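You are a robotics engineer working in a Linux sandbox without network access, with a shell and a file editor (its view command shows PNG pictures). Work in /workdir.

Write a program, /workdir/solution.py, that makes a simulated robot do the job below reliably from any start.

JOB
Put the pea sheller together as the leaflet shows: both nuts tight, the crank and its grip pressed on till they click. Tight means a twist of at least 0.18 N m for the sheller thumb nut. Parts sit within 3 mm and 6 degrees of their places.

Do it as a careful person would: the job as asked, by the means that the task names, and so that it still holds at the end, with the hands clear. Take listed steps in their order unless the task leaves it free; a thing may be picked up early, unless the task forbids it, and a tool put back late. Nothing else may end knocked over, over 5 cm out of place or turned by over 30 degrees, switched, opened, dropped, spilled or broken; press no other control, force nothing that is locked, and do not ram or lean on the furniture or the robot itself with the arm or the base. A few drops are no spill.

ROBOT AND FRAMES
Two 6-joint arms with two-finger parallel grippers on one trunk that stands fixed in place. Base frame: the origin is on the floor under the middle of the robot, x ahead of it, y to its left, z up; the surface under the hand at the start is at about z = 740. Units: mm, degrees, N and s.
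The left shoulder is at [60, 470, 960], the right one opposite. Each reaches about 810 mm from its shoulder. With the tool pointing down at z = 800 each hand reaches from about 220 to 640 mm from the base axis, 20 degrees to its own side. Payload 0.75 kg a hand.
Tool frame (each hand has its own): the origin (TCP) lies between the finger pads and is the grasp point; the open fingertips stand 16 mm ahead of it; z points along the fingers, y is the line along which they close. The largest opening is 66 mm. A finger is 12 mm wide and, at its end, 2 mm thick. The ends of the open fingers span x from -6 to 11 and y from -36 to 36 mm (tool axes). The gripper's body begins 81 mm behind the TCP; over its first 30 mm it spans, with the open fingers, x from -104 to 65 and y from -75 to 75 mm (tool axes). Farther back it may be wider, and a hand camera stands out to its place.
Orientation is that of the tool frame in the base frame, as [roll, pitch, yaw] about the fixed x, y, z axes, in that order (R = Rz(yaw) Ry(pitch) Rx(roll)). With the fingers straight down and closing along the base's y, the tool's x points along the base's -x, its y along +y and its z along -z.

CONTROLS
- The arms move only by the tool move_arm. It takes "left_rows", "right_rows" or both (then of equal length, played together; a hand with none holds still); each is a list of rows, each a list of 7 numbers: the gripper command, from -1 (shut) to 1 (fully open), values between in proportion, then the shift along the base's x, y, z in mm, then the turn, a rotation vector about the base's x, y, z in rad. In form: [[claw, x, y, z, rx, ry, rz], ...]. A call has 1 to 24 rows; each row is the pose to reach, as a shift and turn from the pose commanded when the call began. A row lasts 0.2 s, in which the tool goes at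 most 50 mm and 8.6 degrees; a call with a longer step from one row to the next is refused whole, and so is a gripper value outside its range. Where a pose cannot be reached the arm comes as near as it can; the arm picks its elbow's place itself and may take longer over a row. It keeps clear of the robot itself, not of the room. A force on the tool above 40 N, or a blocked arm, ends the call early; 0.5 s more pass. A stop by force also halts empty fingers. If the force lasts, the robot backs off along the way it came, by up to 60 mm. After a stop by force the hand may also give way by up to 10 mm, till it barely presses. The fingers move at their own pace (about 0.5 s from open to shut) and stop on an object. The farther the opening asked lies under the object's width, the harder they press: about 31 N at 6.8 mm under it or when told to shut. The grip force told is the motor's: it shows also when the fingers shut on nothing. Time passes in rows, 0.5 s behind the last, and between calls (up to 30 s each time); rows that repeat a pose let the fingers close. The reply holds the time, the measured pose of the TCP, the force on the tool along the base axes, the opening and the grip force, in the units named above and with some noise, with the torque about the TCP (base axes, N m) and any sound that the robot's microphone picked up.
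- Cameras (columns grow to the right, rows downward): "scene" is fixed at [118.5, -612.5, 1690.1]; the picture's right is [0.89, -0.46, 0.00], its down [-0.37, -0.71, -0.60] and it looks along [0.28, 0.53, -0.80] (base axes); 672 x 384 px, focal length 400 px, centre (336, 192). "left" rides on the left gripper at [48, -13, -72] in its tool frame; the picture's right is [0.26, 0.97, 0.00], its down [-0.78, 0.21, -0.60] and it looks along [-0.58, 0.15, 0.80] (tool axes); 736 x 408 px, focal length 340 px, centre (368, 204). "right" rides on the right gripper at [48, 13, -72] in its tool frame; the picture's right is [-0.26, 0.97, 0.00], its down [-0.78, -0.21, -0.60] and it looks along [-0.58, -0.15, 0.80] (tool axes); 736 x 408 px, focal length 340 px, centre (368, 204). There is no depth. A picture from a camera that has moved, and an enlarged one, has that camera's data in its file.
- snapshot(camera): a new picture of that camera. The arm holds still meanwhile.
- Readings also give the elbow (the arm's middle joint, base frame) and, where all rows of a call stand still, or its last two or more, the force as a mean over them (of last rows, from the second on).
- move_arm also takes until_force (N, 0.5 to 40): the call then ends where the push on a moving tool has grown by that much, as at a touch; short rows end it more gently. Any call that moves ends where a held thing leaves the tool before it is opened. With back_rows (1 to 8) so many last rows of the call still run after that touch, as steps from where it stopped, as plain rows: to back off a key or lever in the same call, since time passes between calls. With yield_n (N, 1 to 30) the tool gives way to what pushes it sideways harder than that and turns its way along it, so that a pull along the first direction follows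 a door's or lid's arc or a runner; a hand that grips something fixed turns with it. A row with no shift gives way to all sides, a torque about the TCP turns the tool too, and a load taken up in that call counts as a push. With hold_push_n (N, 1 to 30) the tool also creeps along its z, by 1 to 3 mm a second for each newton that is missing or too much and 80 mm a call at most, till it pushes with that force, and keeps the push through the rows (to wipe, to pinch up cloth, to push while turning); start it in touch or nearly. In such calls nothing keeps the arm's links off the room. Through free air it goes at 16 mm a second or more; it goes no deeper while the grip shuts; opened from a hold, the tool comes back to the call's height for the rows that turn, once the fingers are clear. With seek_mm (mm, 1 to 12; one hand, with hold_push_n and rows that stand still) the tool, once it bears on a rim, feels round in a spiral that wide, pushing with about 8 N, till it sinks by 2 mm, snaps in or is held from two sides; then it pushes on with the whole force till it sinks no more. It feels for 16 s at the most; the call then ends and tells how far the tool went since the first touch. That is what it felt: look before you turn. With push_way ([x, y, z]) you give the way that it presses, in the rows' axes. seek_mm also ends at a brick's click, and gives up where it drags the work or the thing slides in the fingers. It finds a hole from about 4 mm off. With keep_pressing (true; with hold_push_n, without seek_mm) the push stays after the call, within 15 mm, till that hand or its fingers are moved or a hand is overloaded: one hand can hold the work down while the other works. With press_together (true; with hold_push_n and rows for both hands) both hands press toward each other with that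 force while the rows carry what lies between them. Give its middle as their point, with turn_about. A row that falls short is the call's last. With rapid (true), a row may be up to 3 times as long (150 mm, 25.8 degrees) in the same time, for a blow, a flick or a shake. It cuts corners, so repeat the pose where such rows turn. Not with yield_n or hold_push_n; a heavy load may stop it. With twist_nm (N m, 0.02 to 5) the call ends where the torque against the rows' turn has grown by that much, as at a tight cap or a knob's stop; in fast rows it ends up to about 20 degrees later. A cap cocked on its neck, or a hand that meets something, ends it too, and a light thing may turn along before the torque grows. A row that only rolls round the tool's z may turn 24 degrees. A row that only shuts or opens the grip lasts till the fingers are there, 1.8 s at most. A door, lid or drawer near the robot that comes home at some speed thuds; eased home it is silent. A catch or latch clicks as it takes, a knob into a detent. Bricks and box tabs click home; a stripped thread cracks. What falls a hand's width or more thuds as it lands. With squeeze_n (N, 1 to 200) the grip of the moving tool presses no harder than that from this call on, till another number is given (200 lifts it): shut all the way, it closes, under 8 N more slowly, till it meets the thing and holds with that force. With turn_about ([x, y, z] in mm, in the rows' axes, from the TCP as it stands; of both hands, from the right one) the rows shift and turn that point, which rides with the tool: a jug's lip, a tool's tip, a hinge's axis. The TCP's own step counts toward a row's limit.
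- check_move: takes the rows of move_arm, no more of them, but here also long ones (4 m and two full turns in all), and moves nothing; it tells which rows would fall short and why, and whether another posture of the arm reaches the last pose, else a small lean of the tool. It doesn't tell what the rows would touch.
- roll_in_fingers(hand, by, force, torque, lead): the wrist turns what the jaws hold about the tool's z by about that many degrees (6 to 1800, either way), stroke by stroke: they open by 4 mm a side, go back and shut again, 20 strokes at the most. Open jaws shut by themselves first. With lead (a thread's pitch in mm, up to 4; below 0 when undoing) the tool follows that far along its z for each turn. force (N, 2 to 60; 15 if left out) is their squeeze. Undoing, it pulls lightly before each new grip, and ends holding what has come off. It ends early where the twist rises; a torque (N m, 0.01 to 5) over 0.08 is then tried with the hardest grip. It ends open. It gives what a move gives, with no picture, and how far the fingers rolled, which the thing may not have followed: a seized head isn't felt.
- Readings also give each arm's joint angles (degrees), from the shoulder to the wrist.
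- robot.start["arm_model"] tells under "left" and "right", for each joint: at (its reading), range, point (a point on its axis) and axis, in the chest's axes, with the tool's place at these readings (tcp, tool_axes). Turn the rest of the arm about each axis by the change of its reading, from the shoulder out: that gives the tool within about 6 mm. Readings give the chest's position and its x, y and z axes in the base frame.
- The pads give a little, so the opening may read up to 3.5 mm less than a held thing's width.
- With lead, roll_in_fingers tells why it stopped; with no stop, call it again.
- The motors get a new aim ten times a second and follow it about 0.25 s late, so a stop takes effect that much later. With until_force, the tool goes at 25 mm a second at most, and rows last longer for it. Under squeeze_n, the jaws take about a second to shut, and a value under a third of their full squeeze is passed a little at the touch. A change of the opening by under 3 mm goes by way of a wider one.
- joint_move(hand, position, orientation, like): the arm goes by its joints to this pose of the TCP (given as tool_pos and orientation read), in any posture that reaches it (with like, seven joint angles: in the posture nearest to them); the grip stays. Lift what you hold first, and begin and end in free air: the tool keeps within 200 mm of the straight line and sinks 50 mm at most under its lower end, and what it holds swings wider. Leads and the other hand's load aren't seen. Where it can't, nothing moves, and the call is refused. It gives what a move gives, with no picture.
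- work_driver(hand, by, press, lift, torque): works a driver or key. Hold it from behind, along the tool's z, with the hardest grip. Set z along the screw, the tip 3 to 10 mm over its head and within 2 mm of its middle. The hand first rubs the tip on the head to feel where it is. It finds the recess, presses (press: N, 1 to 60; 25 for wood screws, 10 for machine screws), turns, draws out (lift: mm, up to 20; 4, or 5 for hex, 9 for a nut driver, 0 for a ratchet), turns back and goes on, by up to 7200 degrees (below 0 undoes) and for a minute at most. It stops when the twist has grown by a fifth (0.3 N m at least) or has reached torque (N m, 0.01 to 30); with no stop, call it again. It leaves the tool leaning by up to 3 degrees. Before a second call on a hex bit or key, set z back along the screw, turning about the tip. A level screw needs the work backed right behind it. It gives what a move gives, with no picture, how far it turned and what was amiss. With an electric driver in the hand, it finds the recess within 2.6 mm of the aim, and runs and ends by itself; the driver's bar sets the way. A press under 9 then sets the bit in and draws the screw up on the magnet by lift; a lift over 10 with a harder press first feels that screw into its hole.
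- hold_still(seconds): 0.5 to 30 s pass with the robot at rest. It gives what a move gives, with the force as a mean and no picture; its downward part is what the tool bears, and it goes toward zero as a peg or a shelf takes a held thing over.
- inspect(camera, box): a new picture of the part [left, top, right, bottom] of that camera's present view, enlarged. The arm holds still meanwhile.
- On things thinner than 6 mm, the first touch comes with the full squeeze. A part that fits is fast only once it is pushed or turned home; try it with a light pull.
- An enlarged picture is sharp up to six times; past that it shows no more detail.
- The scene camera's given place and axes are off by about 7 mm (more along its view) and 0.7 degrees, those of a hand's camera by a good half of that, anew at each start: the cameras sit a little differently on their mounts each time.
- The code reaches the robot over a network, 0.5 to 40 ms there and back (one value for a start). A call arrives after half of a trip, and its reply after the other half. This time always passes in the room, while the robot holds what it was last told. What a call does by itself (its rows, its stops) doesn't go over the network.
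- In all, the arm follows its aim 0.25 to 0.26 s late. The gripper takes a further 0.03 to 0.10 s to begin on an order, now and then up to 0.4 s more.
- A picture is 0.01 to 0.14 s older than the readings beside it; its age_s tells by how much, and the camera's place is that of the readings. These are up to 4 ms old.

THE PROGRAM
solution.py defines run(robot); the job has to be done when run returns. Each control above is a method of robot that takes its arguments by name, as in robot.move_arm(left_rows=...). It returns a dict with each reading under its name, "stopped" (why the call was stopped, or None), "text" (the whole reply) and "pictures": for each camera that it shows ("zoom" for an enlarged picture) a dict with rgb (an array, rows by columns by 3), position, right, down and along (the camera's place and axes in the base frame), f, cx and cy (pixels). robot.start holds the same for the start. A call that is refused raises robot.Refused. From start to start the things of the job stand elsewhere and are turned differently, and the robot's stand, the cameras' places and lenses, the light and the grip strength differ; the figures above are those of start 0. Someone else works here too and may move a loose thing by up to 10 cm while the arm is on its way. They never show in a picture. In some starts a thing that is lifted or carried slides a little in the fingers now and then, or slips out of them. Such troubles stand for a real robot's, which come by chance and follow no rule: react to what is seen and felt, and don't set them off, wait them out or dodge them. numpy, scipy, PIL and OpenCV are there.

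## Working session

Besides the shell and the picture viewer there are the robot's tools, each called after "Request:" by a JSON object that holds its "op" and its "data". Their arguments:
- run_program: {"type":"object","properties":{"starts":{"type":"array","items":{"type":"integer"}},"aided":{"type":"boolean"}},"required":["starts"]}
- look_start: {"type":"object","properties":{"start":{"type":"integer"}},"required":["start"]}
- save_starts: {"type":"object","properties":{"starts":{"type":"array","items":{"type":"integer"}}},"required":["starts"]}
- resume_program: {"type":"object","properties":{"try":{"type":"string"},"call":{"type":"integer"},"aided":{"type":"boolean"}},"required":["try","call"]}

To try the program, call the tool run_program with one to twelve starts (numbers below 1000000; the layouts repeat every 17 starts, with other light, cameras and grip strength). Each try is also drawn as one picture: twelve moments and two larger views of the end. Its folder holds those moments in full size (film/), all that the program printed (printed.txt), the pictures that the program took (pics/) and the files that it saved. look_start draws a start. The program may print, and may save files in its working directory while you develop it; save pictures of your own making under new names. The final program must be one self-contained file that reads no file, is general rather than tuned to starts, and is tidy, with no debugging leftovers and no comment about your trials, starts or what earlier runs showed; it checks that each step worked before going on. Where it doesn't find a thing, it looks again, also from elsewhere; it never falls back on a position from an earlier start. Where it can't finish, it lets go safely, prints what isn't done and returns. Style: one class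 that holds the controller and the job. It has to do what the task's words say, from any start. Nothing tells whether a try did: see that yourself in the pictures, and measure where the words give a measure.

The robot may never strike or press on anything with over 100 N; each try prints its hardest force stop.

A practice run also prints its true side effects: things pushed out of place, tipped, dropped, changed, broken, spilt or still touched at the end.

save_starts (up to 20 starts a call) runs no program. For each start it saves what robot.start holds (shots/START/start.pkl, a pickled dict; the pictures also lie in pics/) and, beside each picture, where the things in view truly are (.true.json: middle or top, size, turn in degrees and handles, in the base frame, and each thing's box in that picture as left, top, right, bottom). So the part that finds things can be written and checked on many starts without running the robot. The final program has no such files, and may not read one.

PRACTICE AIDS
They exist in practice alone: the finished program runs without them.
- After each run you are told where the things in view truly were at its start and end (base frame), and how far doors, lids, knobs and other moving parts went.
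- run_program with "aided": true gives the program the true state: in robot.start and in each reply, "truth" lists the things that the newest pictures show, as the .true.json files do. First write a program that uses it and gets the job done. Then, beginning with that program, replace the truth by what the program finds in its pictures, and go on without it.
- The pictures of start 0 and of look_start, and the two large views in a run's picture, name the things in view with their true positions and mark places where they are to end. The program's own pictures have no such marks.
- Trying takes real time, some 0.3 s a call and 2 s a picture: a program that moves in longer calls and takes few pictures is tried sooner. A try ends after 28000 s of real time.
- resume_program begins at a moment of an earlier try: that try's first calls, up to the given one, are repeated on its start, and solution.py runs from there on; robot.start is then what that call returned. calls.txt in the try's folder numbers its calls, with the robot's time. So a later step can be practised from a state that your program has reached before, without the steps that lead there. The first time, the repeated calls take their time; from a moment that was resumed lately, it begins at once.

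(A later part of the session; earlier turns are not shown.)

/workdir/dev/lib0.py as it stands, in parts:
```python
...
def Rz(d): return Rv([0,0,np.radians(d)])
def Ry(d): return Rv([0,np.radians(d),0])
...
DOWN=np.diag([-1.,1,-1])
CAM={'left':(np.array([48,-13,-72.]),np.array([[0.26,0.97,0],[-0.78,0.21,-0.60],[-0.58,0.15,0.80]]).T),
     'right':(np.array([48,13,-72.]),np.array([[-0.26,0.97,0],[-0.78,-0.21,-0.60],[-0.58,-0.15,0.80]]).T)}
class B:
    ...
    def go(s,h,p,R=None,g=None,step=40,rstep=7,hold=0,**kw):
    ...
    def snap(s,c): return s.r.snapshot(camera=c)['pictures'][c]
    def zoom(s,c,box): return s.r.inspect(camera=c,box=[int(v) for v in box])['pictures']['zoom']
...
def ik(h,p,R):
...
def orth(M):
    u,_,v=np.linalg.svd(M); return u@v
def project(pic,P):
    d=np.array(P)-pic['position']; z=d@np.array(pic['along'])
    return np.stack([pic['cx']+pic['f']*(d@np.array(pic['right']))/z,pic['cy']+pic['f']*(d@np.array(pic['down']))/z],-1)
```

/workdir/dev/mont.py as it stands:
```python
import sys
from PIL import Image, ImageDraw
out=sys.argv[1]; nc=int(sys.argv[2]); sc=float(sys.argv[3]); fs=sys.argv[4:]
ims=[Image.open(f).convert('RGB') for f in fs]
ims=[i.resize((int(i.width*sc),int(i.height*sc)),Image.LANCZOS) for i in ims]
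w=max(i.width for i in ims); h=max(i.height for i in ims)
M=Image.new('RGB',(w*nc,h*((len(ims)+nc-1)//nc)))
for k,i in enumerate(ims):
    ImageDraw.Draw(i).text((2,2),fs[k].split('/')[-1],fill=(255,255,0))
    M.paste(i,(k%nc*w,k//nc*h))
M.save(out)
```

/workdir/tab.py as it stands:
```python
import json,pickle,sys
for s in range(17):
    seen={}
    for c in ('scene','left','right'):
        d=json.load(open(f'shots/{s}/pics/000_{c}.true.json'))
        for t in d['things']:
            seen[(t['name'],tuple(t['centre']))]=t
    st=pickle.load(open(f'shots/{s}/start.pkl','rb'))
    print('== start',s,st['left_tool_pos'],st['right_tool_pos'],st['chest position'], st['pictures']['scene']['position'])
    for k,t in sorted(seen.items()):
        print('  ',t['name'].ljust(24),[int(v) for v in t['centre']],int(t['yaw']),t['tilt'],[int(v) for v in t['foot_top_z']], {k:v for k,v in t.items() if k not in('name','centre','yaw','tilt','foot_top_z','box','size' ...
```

View /workdir/v/a.png

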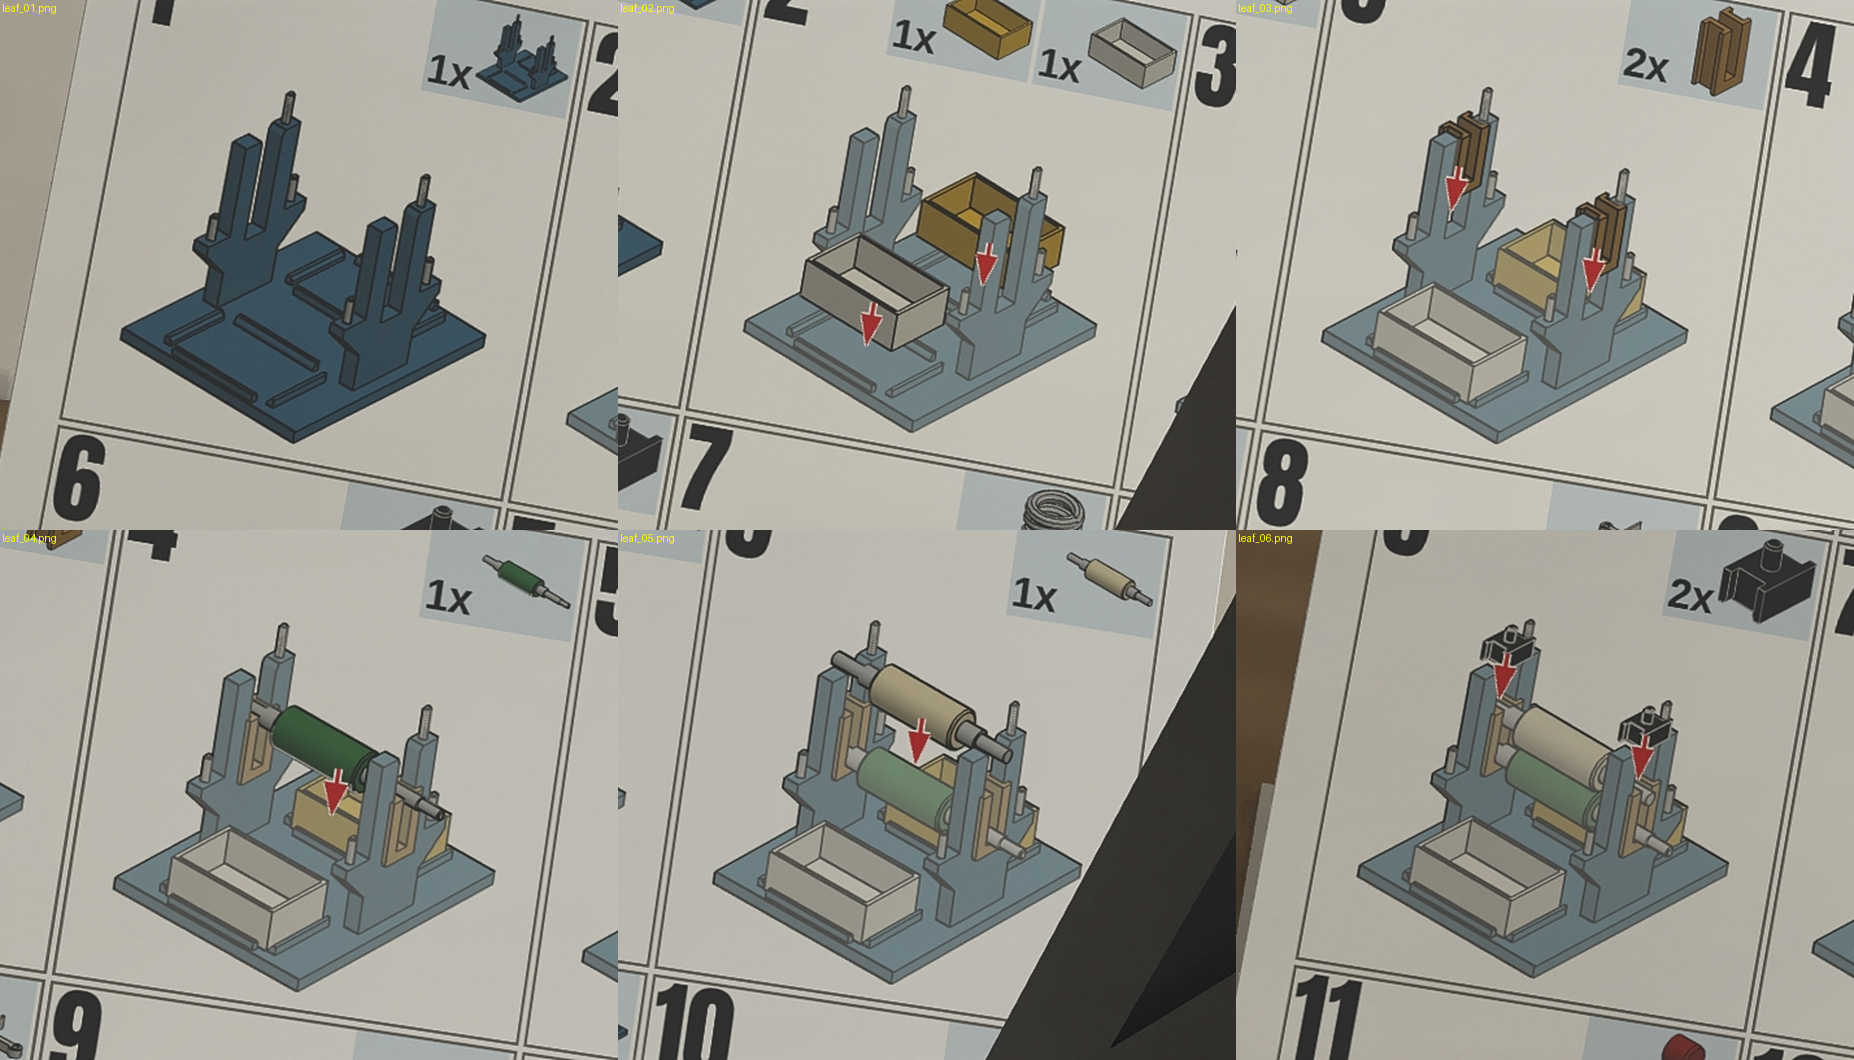

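View /workdir/v/b.png

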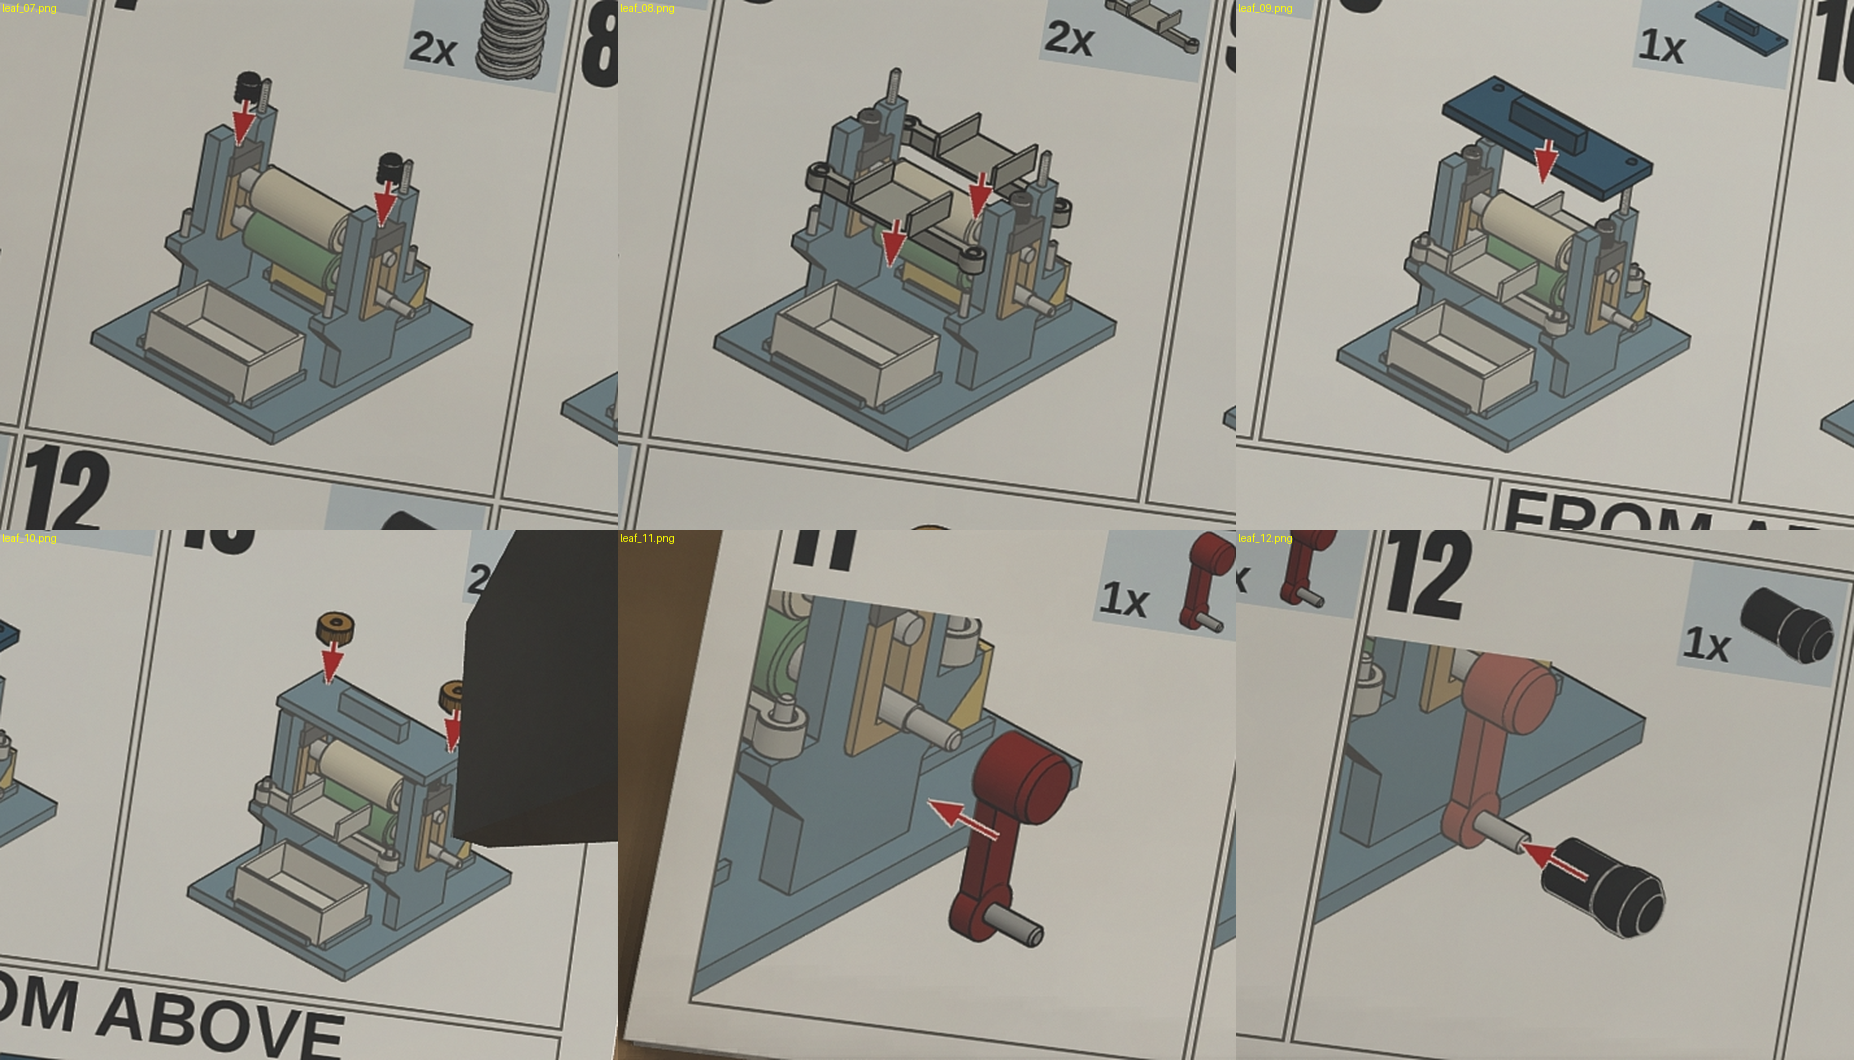

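View /workdir/v/c.png

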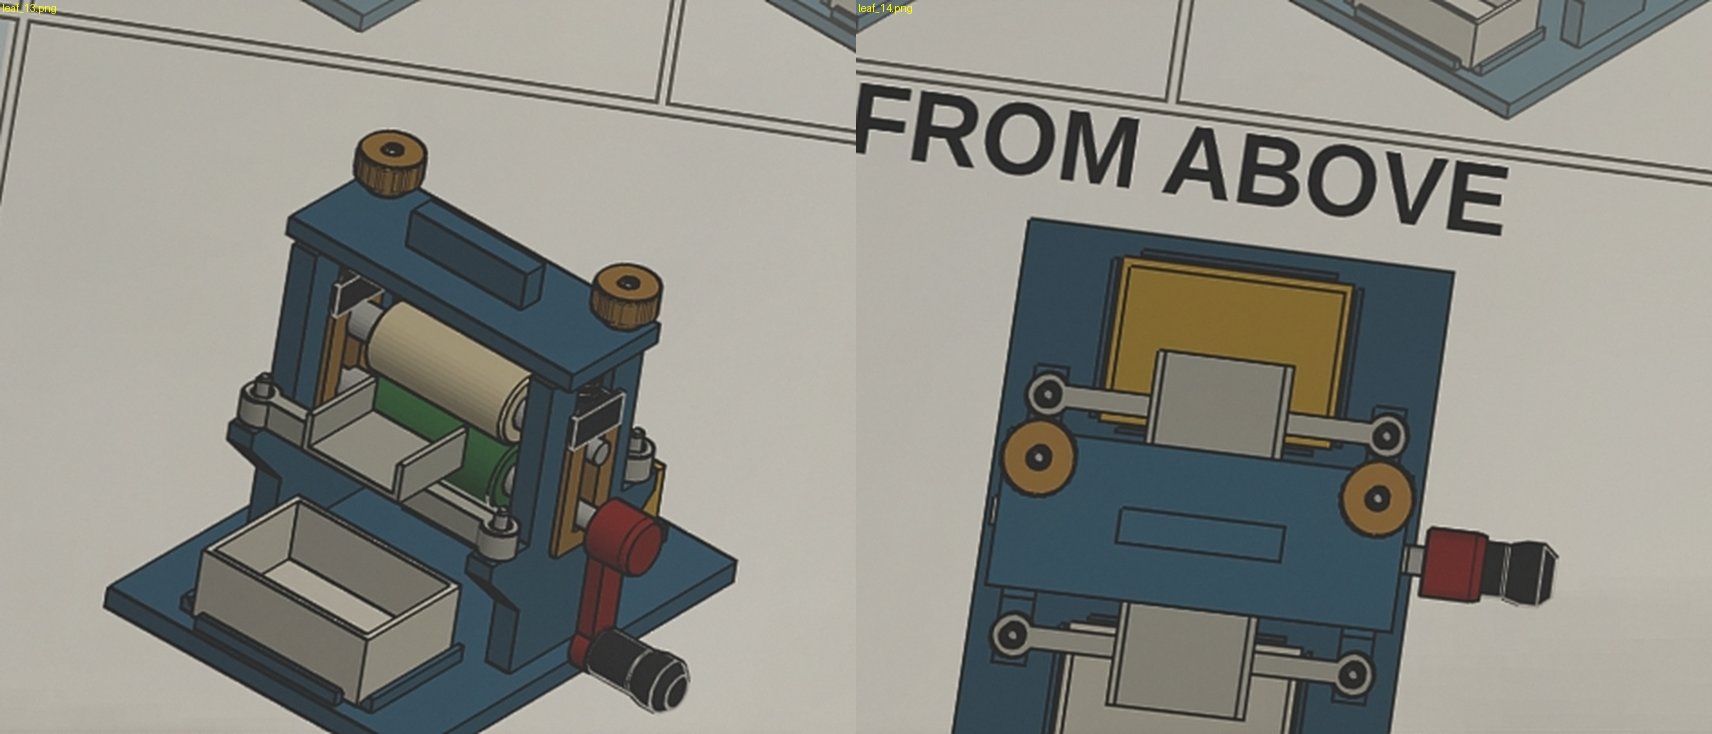

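```bash
cd /workdir; python3 dev/mont.py v/a.png 4 0.7 $(for s in 2 3 4 5 6 7 8 9 10 11 12 13 14 15 16 0; do echo shots/$s/pics/000_scene.png; done)
```

```text
(no output)
```

View /workdir/v/a.png

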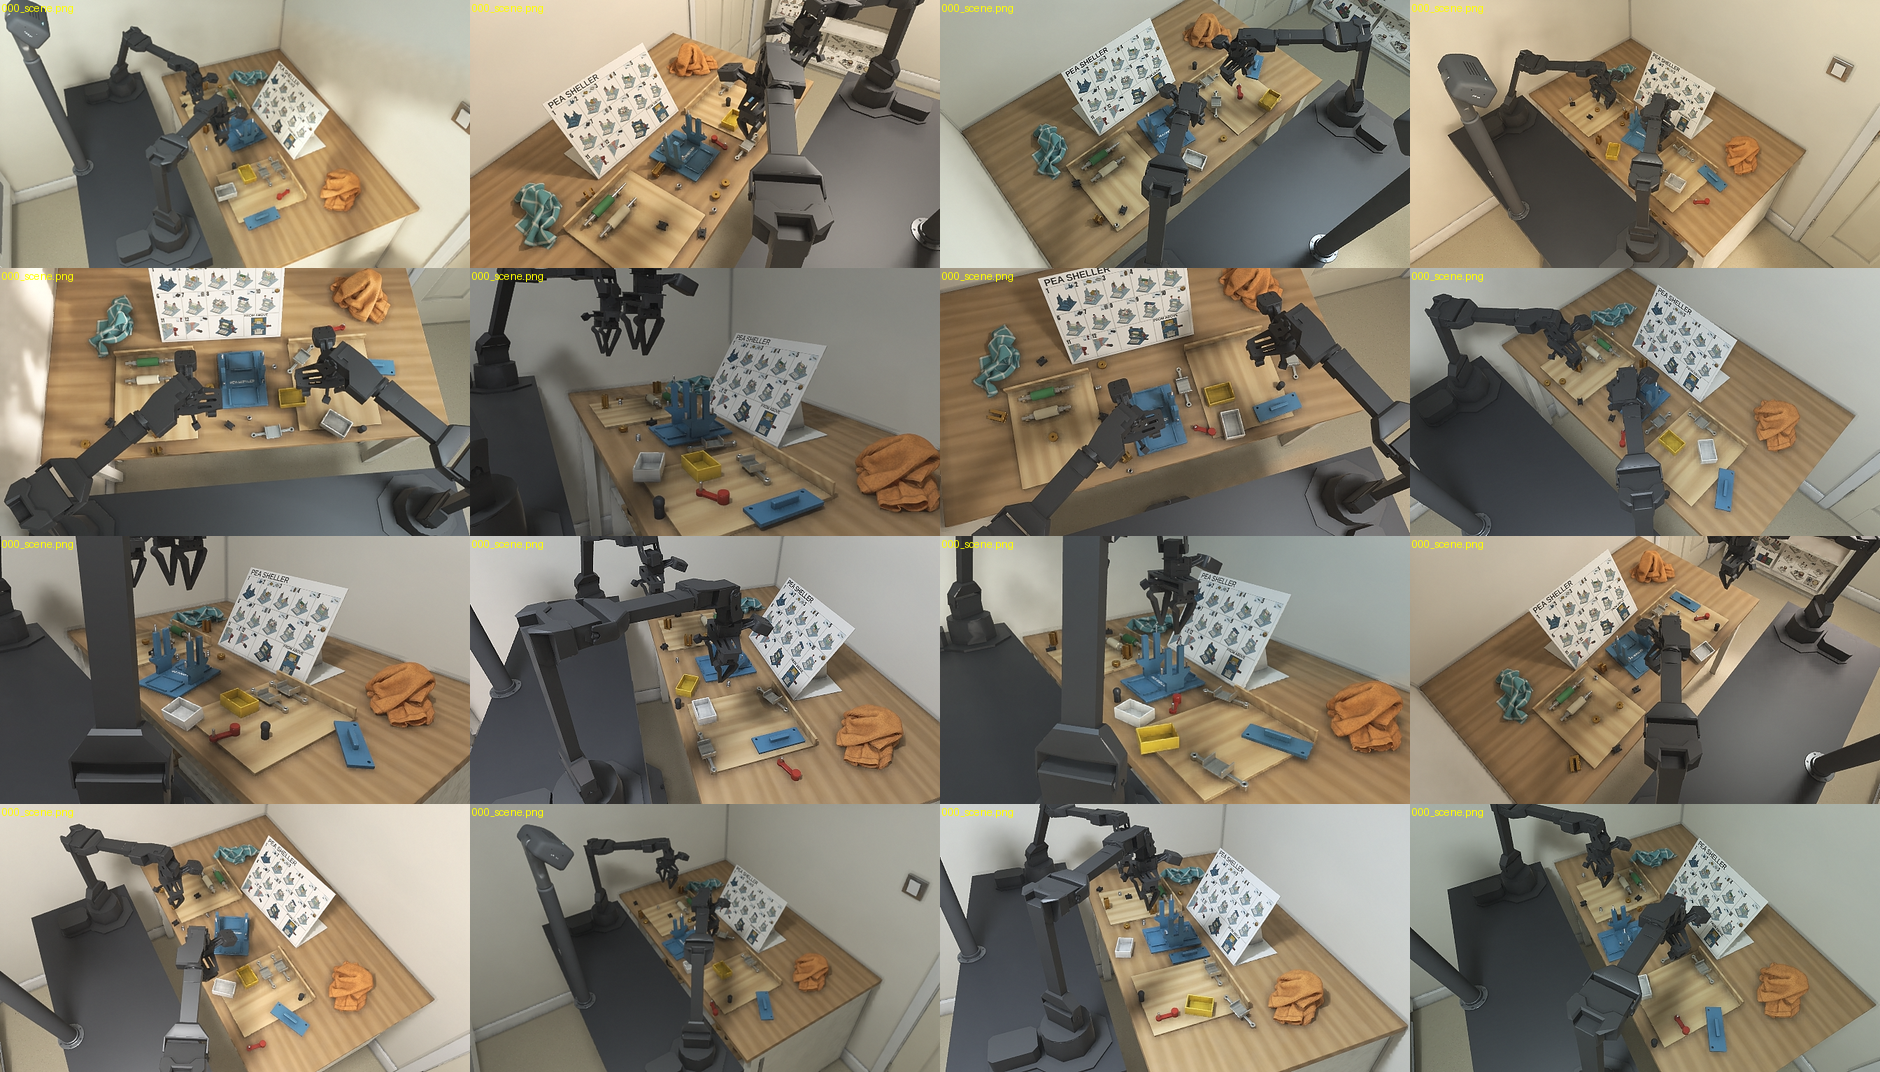

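```bash
cd /workdir; cat >> dev/lib0.py <<'E'
def lookpose(h,P,dist,tilt,tdir,yaw,pix=(368,110)):
    "tool tilted by tilt toward azimuth tdir, yawed by yaw; P seen at pix from dist"
    R=Rz(tdir)@Ry(-tilt)@Rz(-tdir)@Rz(yaw)@DOWN
    c,M=CAM[h]; d=orth(M)@np.array([(pix[0]-368)/340,(pix[1]-204)/340,1]); d/=np.linalg.norm(d)
    return np.array(P)-R@(c+d*dist),R
def savepic(name,p):
    p=dict(p); pickle.dump(p,open(name+'.pkl','wb')); 
E
cat > dev/e1.py <<'E'
def run(robot):
    b=B(robot)
    def view(h,name,P,size,dist,tilt,tdir,yaw):
        p,R=lookpose(h,P,dist,tilt,tdir,yaw)
        q,d=ik(h,p,R)
        if q is None or d>598 or q[4]>120: print('skip',name,d,q); return
        p0=b.cmd[h][0]
        if np.linalg.norm(p0[:2]-p[:2])>60: 
            b.go(h,[p0[0],p0[1],max(p0[2],960)]); b.go(h,[p[0],p[1],max(p[2],960)],R)
        b.go(h,p,R,hold=2)
        pic=b.snap(h); uv=project(pic,P); hw=max(340*size/dist/2+14,34)
        print(name,p.round(),uv.round(),hw)
        cy=max(uv[1],hw)
        z=b.zoom(h,[uv[0]-hw*1.8,cy-hw,uv[0]+hw*1.8,cy+hw])
        Image.fromarray(z['rgb']).save(name+'.png'); savepic(name,z)
    b.go('right',[280,-480,1080])
    for n,P,s in (('forkA',[317,511,773],60),('blockA',[382,330,761],40),('spring',[372,399,758],25),('nut',[447,487,757],30),('green',[565,428,766],150),('cream',[500,440,766],140)):
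        d=200 if s<100 else 230
        view('left',n+'0',P,s,d,-18,0,0)
        view('left',n+'1',P,s,d,20,0,0)
        view('left',n+'2',P,s,d,20,-70,-70)
        view('left',n+'3',P,s,d,20,70,70)
    for k,(t,td,y) in enumerate(((0,0,-40),(20,-45,-45),(30,-80,-80),(20,0,0),(0,0,-100))):
        view('left','frame%d'%k,[465,137,810],230,330,t,td,y)
    b.go('left',[300,500,1050],DOWN)
    b.go('right',[300,-400,1000],DOWN)
    for n,P,s in (('guide',[495,-130,763],110),('white',[307,-169,764],100),('bridge',[480,-308,761],140),('crank',[330,-365,755],90),('grip',[372,-30,765],60)):
        d=220
        view('right',n+'0',P,s,d,-15,0,0)
        view('right',n+'1',P,s,d,20,0,0)
        view('right',n+'2',P,s,d,20,80,80)
        view('right',n+'3',P,s,d,25,40,40)
        print([ (t['name'],t['centre'],t['size'],t['yaw']) for t in b.r.snapshot(camera='right')['truth'] if 'crank' in t['name']])
E
cat dev/lib0.py dev/e1.py > solution.py
```

```text
(no output)
```

Request:
{"op": "run_program", "data": {"starts": [1], "aided": true}}

```text
start 1: the program ran to its end; ended at 245 s after 231 calls; force stops 0; side effects: none; picture: runs/007_start1/film.png
truly, at the start (base frame, mm): sheller frame middle [465.0, 137.0, 822.0], turned -75.0 degrees; bronze bearing fork middle [317.0, 511.0, 773.0], turned 15.0 degrees; black pressure block middle [495.0, 296.0, 761.0], turned 162.0 degrees; roller spring middle [288.0, 637.0, 749.0], turned -60.0 degrees; tin pod guide middle [495.0, -130.0, 763.0], turned -90.0 degrees; bronze bearing fork middle [275.0, 527.0, 764.0], turned 174.0 degrees; black pressure block middle [382.0, 330.0, 761.0], turned -171.0 degrees; roller spring middle [372.0, 399.0, 758.0], turned 140.0 degrees; tin pod guide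 middle [565.0, -130.0, 763.0], turned -90.0 degrees; white pea catcher middle [307.0, -169.0, 764.0], turned 80.0 degrees; yellow hull catcher middle [304.0, -62.0, 764.0], turned 172.0 degrees; green drive roller middle [565.0, 428.0, 766.0], turned -160.0 degrees; cream top roller middle [500.0, 440.0, 766.0], turned 129.0 degrees; blue bridge plate middle [480.0, -308.0, 761.0], turned 153.0 degrees; sheller thumb nut middle [447.0, 487.0, 757.0], turned -25.0 degrees; sheller thumb nut middle [689.0, 390.0, 748.0], turned -142.0 degrees
truly, at the end (base frame, mm): sheller frame middle [465.0, 137.0, 822.0], turned -75.0 degrees; bronze bearing fork middle [317.0, 511.0, 773.0], turned 15.0 degrees; black pressure block middle [495.0, 296.0, 761.0], turned 162.0 degrees; roller spring middle [288.0, 637.0, 749.0], turned -60.0 degrees; tin pod guide middle [495.0, -130.0, 763.0], turned -90.0 degrees; bronze bearing fork middle [275.0, 527.0, 764.0], turned 174.0 degrees; black pressure block middle [382.0, 330.0, 761.0], turned -171.0 degrees; roller spring middle [372.0, 399.0, 758.0], turned 140.0 degrees; tin pod guide middle [565.0, -130.0, 763.0], turned -90.0 degrees; white pea catcher middle [307.0, -169.0, 764.0], turned 80.0 degrees; yellow hull catcher middle [304.0, -62.0, 764.0], turned 172.0 degrees; green drive roller middle [565.0, 428.0, 766.0], turned -160.0 degrees; cream top roller middle [500.0, 440.0, 766.0], turned 129.0 degrees; blue bridge plate middle [480.0, -308.0, 761.0], turned 153.0 degrees; sheller thumb nut middle [447.0, 487.0, 757.0], turned -25.0 degrees; sheller thumb nut middle [689.0, 390.0, 748.0], turned -142.0 degrees
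[372. 106.] 65.0
forkA1 [257. 506. 873.] [368. 101.] 65.0
forkA2 [292. 566. 873.] [370. 107.] 65.0
forkA3 [301. 453. 873.] [373.  98.] 65.0
blockA0 [396. 325. 877.] [363. 107.] 48.0
blockA1 [322. 325. 861.] [367. 103.] 48.0
blockA2 [357. 385. 861.] [368. 106.] 48.0
blockA3 [366. 272. 861.] [367. 100.] 48.0
spring0 [386. 394. 874.] [366. 108.] 35.25
spring1 [312. 394. 858.] [369. 101.] 35.25
spring2 [347. 454. 858.] [369. 105.] 35.25
spring3 [356. 341. 858.] [370.  98.] 35.25
nut0 [461. 482. 873.] [366. 108.] 39.5
nut1 [387. 482. 857.] [367. 106.] 39.5
nut2 [422. 542. 857.] [371. 107.] 39.5
nut3 [431. 429. 857.] [369. 100.] 39.5
skip green0 598.7311286589439 [  4.93054035  56.4078009   28.79492845   1.65006269 112.72646974
   5.327949  ]
green1 [486. 420. 889.] [359. 133.] 124.8695652173913
green2 [530. 500. 889.] [372. 110.] 124.8695652173913
green3 [545. 351. 889.] [369. 102.] 124.8695652173913
cream0 [513. 432. 911.] [367. 109.] 117.47826086956522
cream1 [421. 432. 889.] [367. 102.] 117.47826086956522
cream2 [465. 512. 889.] [371. 108.] 117.47826086956522
cream3 [480. 363. 889.] [369. 102.] 117.47826086956522
frame0 [ 402.  167. 1046.] [365. 114.] 132.4848484848485
frame1 [ 351.  227. 1008.] [365. 124.] 132.4848484848485
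frame2 [417. 308. 980.] [372. 114.] 132.4848484848485
frame3 [ 321.  120. 1008.] [364. 110.] 132.4848484848485
frame4 [ 460.  207. 1046.] [374. 112.] 132.4848484848485
skip guide0 617.1610991578098 None
guide1 [ 422. -123.  878.] [366. 103.] 99.0
guide2 [ 475. -201.  878.] [361. 105.] 99.0
guide3 [ 427. -178.  871.] [368. 133.] 99.0
[]
white0 [ 313. -162.  900.] [366. 108.] 91.27272727272727
white1 [ 234. -162.  879.] [364. 100.] 91.27272727272727
white2 [ 287. -240.  879.] [360. 101.] 91.27272727272727
white3 [ 239. -217.  872.] [367. 111.] 91.27272727272727
[]
bridge0 [ 486. -301.  897.] [366. 111.] 122.18181818181819
bridge1 [ 407. -301.  876.] [364. 105.] 122.18181818181819
bridge2 [ 460. -379.  876.] [362. 101.] 122.18181818181819
bridge3 [ 412. -356.  869.] [361. 120.] 122.18181818181819
[]
crank0 [ 336. -358.  891.] [367. 107.] 83.54545454545455
crank1 [ 257. -358.  870.] [362. 102.] 83.54545454545455
crank2 [ 310. -436.  870.] [362. 100.] 83.54545454545455
crank3 [ 262. -413.  863.] [359. 106.] 83.54545454545455
[]
grip0 [378. -23. 901.] [377. 120.] 60.36363636363637
grip1 [299. -23. 880.] [367. 114.] 60.36363636363637
grip2 [ 352. -101.  880.] [363. 113.] 60.36363636363637
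grip3 [304. -78. 873.] [375. 138.] 60.36363636363637
[]
```

```bash
cd /workdir; cat > dev/crop.py <<'E'
import sys
from PIL import Image, ImageDraw
out=sys.argv[1]; nc=int(sys.argv[2]); sc=float(sys.argv[3]); cw=int(sys.argv[4]); fs=sys.argv[5:]
ims=[Image.open(f).convert('RGB') for f in fs]
ims=[i.crop(((i.width-cw)//2,0,(i.width+cw)//2,i.height)).rotate(180) for i in ims]
ims=[i.resize((int(i.width*sc),int(i.height*sc)),Image.LANCZOS) for i in ims]
w=max(i.width for i in ims); h=max(i.height for i in ims)
M=Image.new('RGB',(w*nc,h*((len(ims)+nc-1)//nc)))
for k,i in enumerate(ims):
    ImageDraw.Draw(i).text((2,2),fs[k].split('/')[-1],fill=(255,255,0))
    M.paste(i,(k%nc*w,k//nc*h))
M.save(out)
E
R=runs/007_start1; python3 dev/crop.py v/a.png 4 1 460 $R/forkA?.png $R/blockA?.png $R/spring?.png $R/nut?.png; ls -la --time-style=full-iso $R/*.pkl | head -5
```

```text
-rw-r--r-- 1 agent agent 901384 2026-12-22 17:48:42.195654955 +0000 runs/007_start1/blockA0.pkl
-rw-r--r-- 1 agent agent 901384 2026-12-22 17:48:51.387569192 +0000 runs/007_start1/blockA1.pkl
-rw-r--r-- 1 agent agent 901384 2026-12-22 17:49:00.887634367 +0000 runs/007_start1/blockA2.pkl
-rw-r--r-- 1 agent agent 901384 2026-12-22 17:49:11.920585259 +0000 runs/007_start1/blockA3.pkl
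-rw-r--r-- 1 agent agent 901384 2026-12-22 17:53:09.035432361 +0000 runs/007_start1/bridge0.pkl
```

View /workdir/v/a.png

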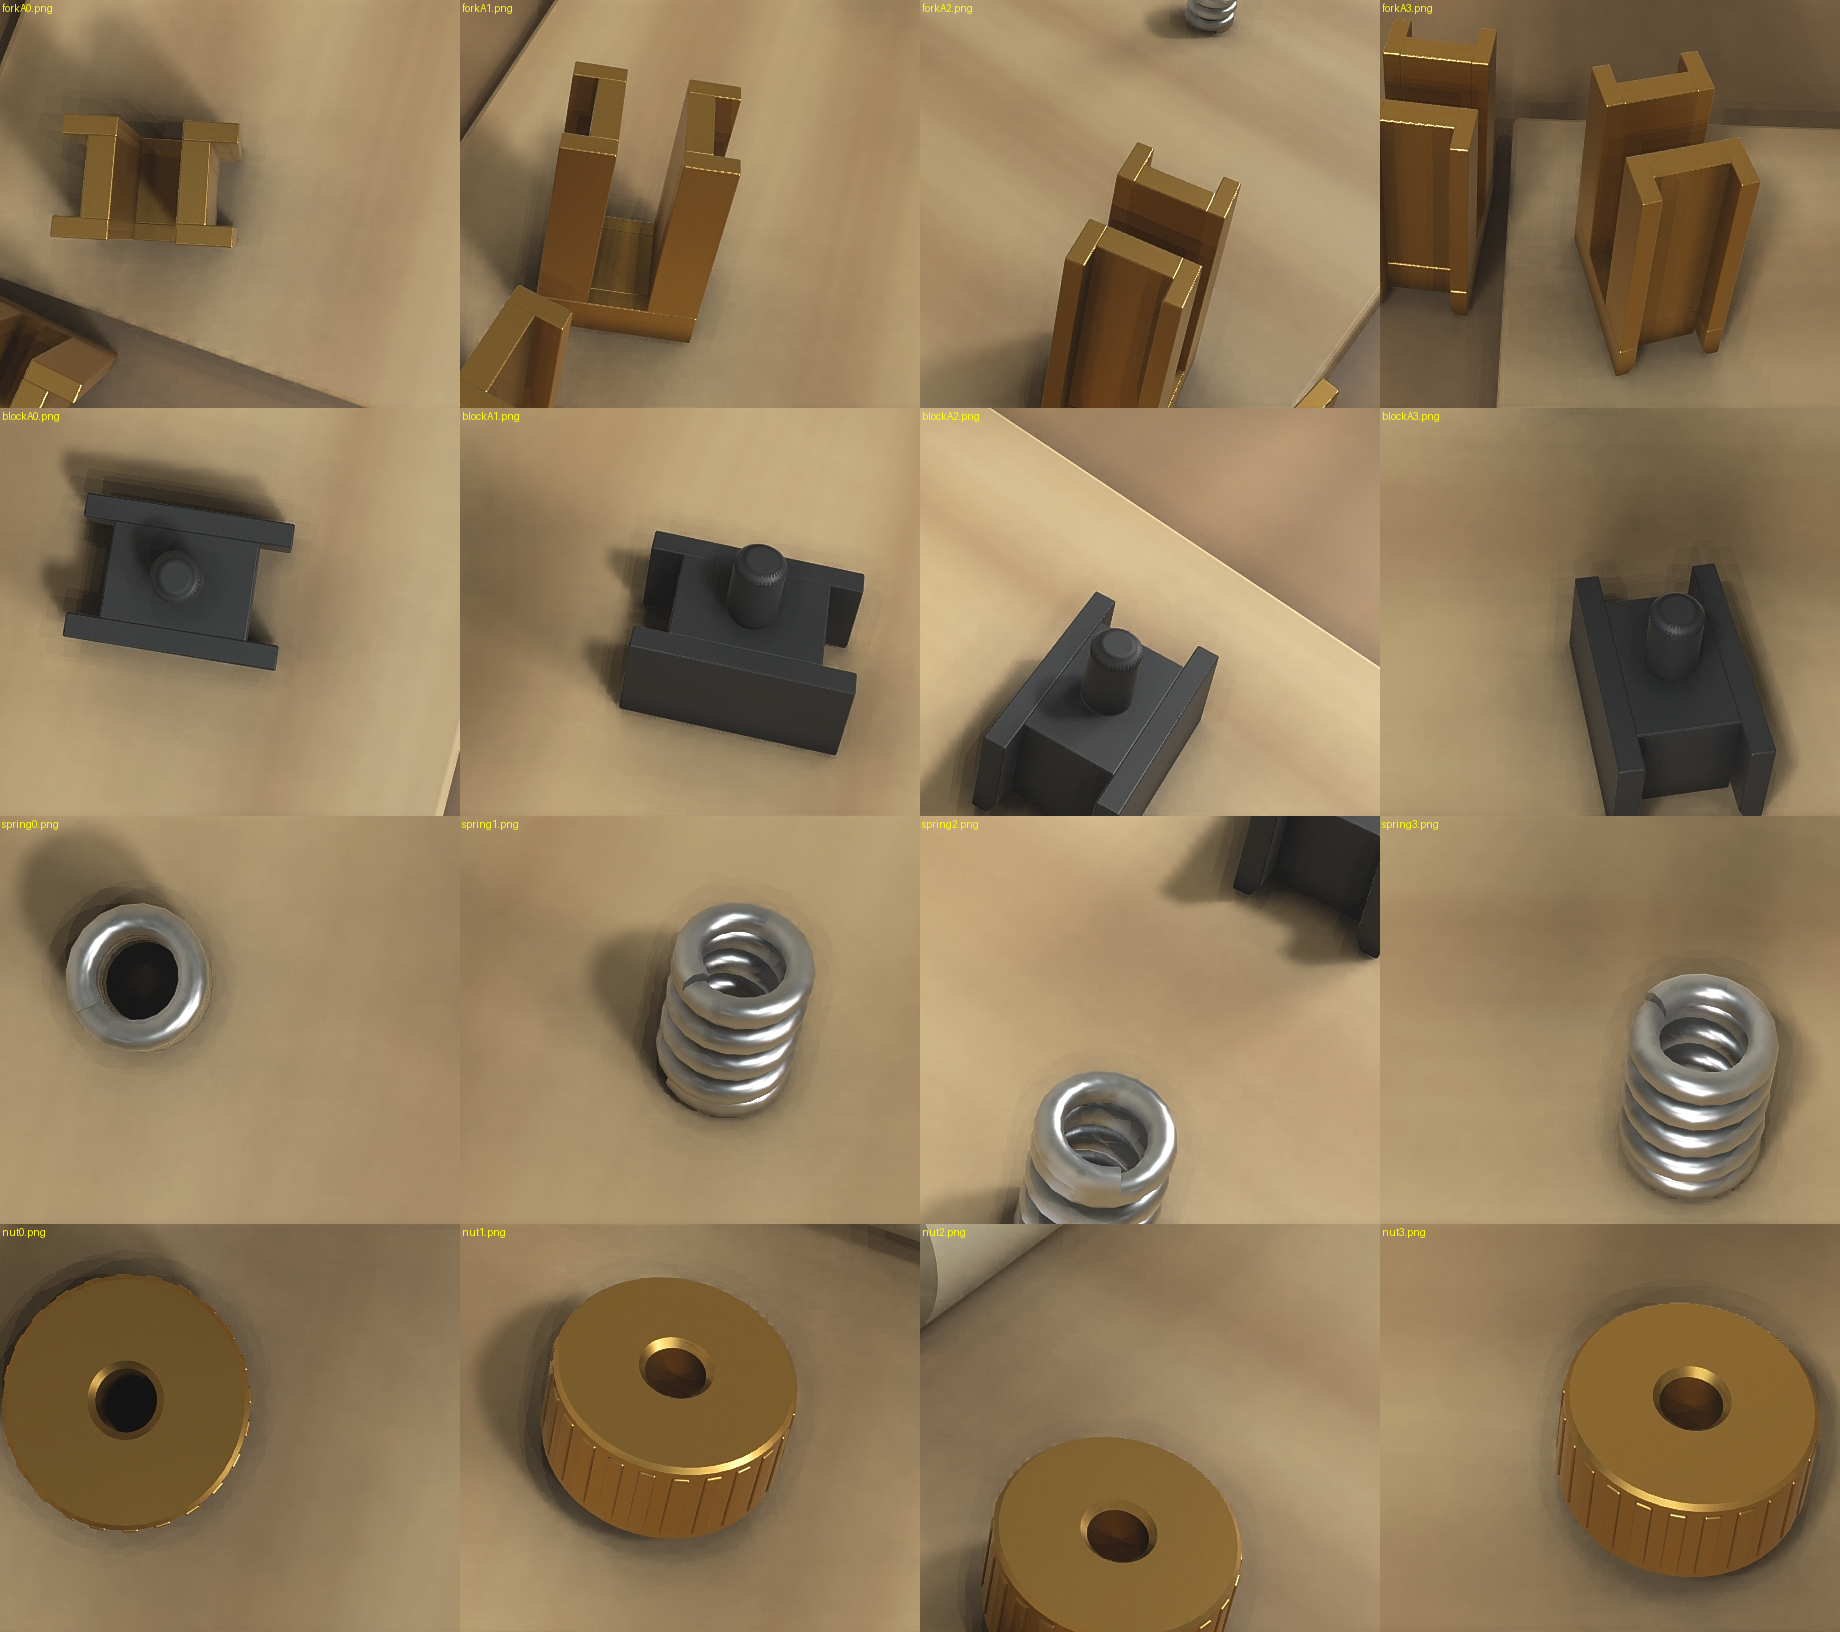

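```bash
cd /workdir; R=runs/007_start1; python3 dev/crop.py v/a.png 3 0.85 736 $R/green1.png $R/cream0.png $R/green2.png $R/guide?.png $R/frame[0-4].png $R/white1.png; python3 dev/crop.py v/b.png 3 0.85 736 $R/bridge[013].png $R/crank[013].png $R/grip[013].png
```

```text
(no output)
```

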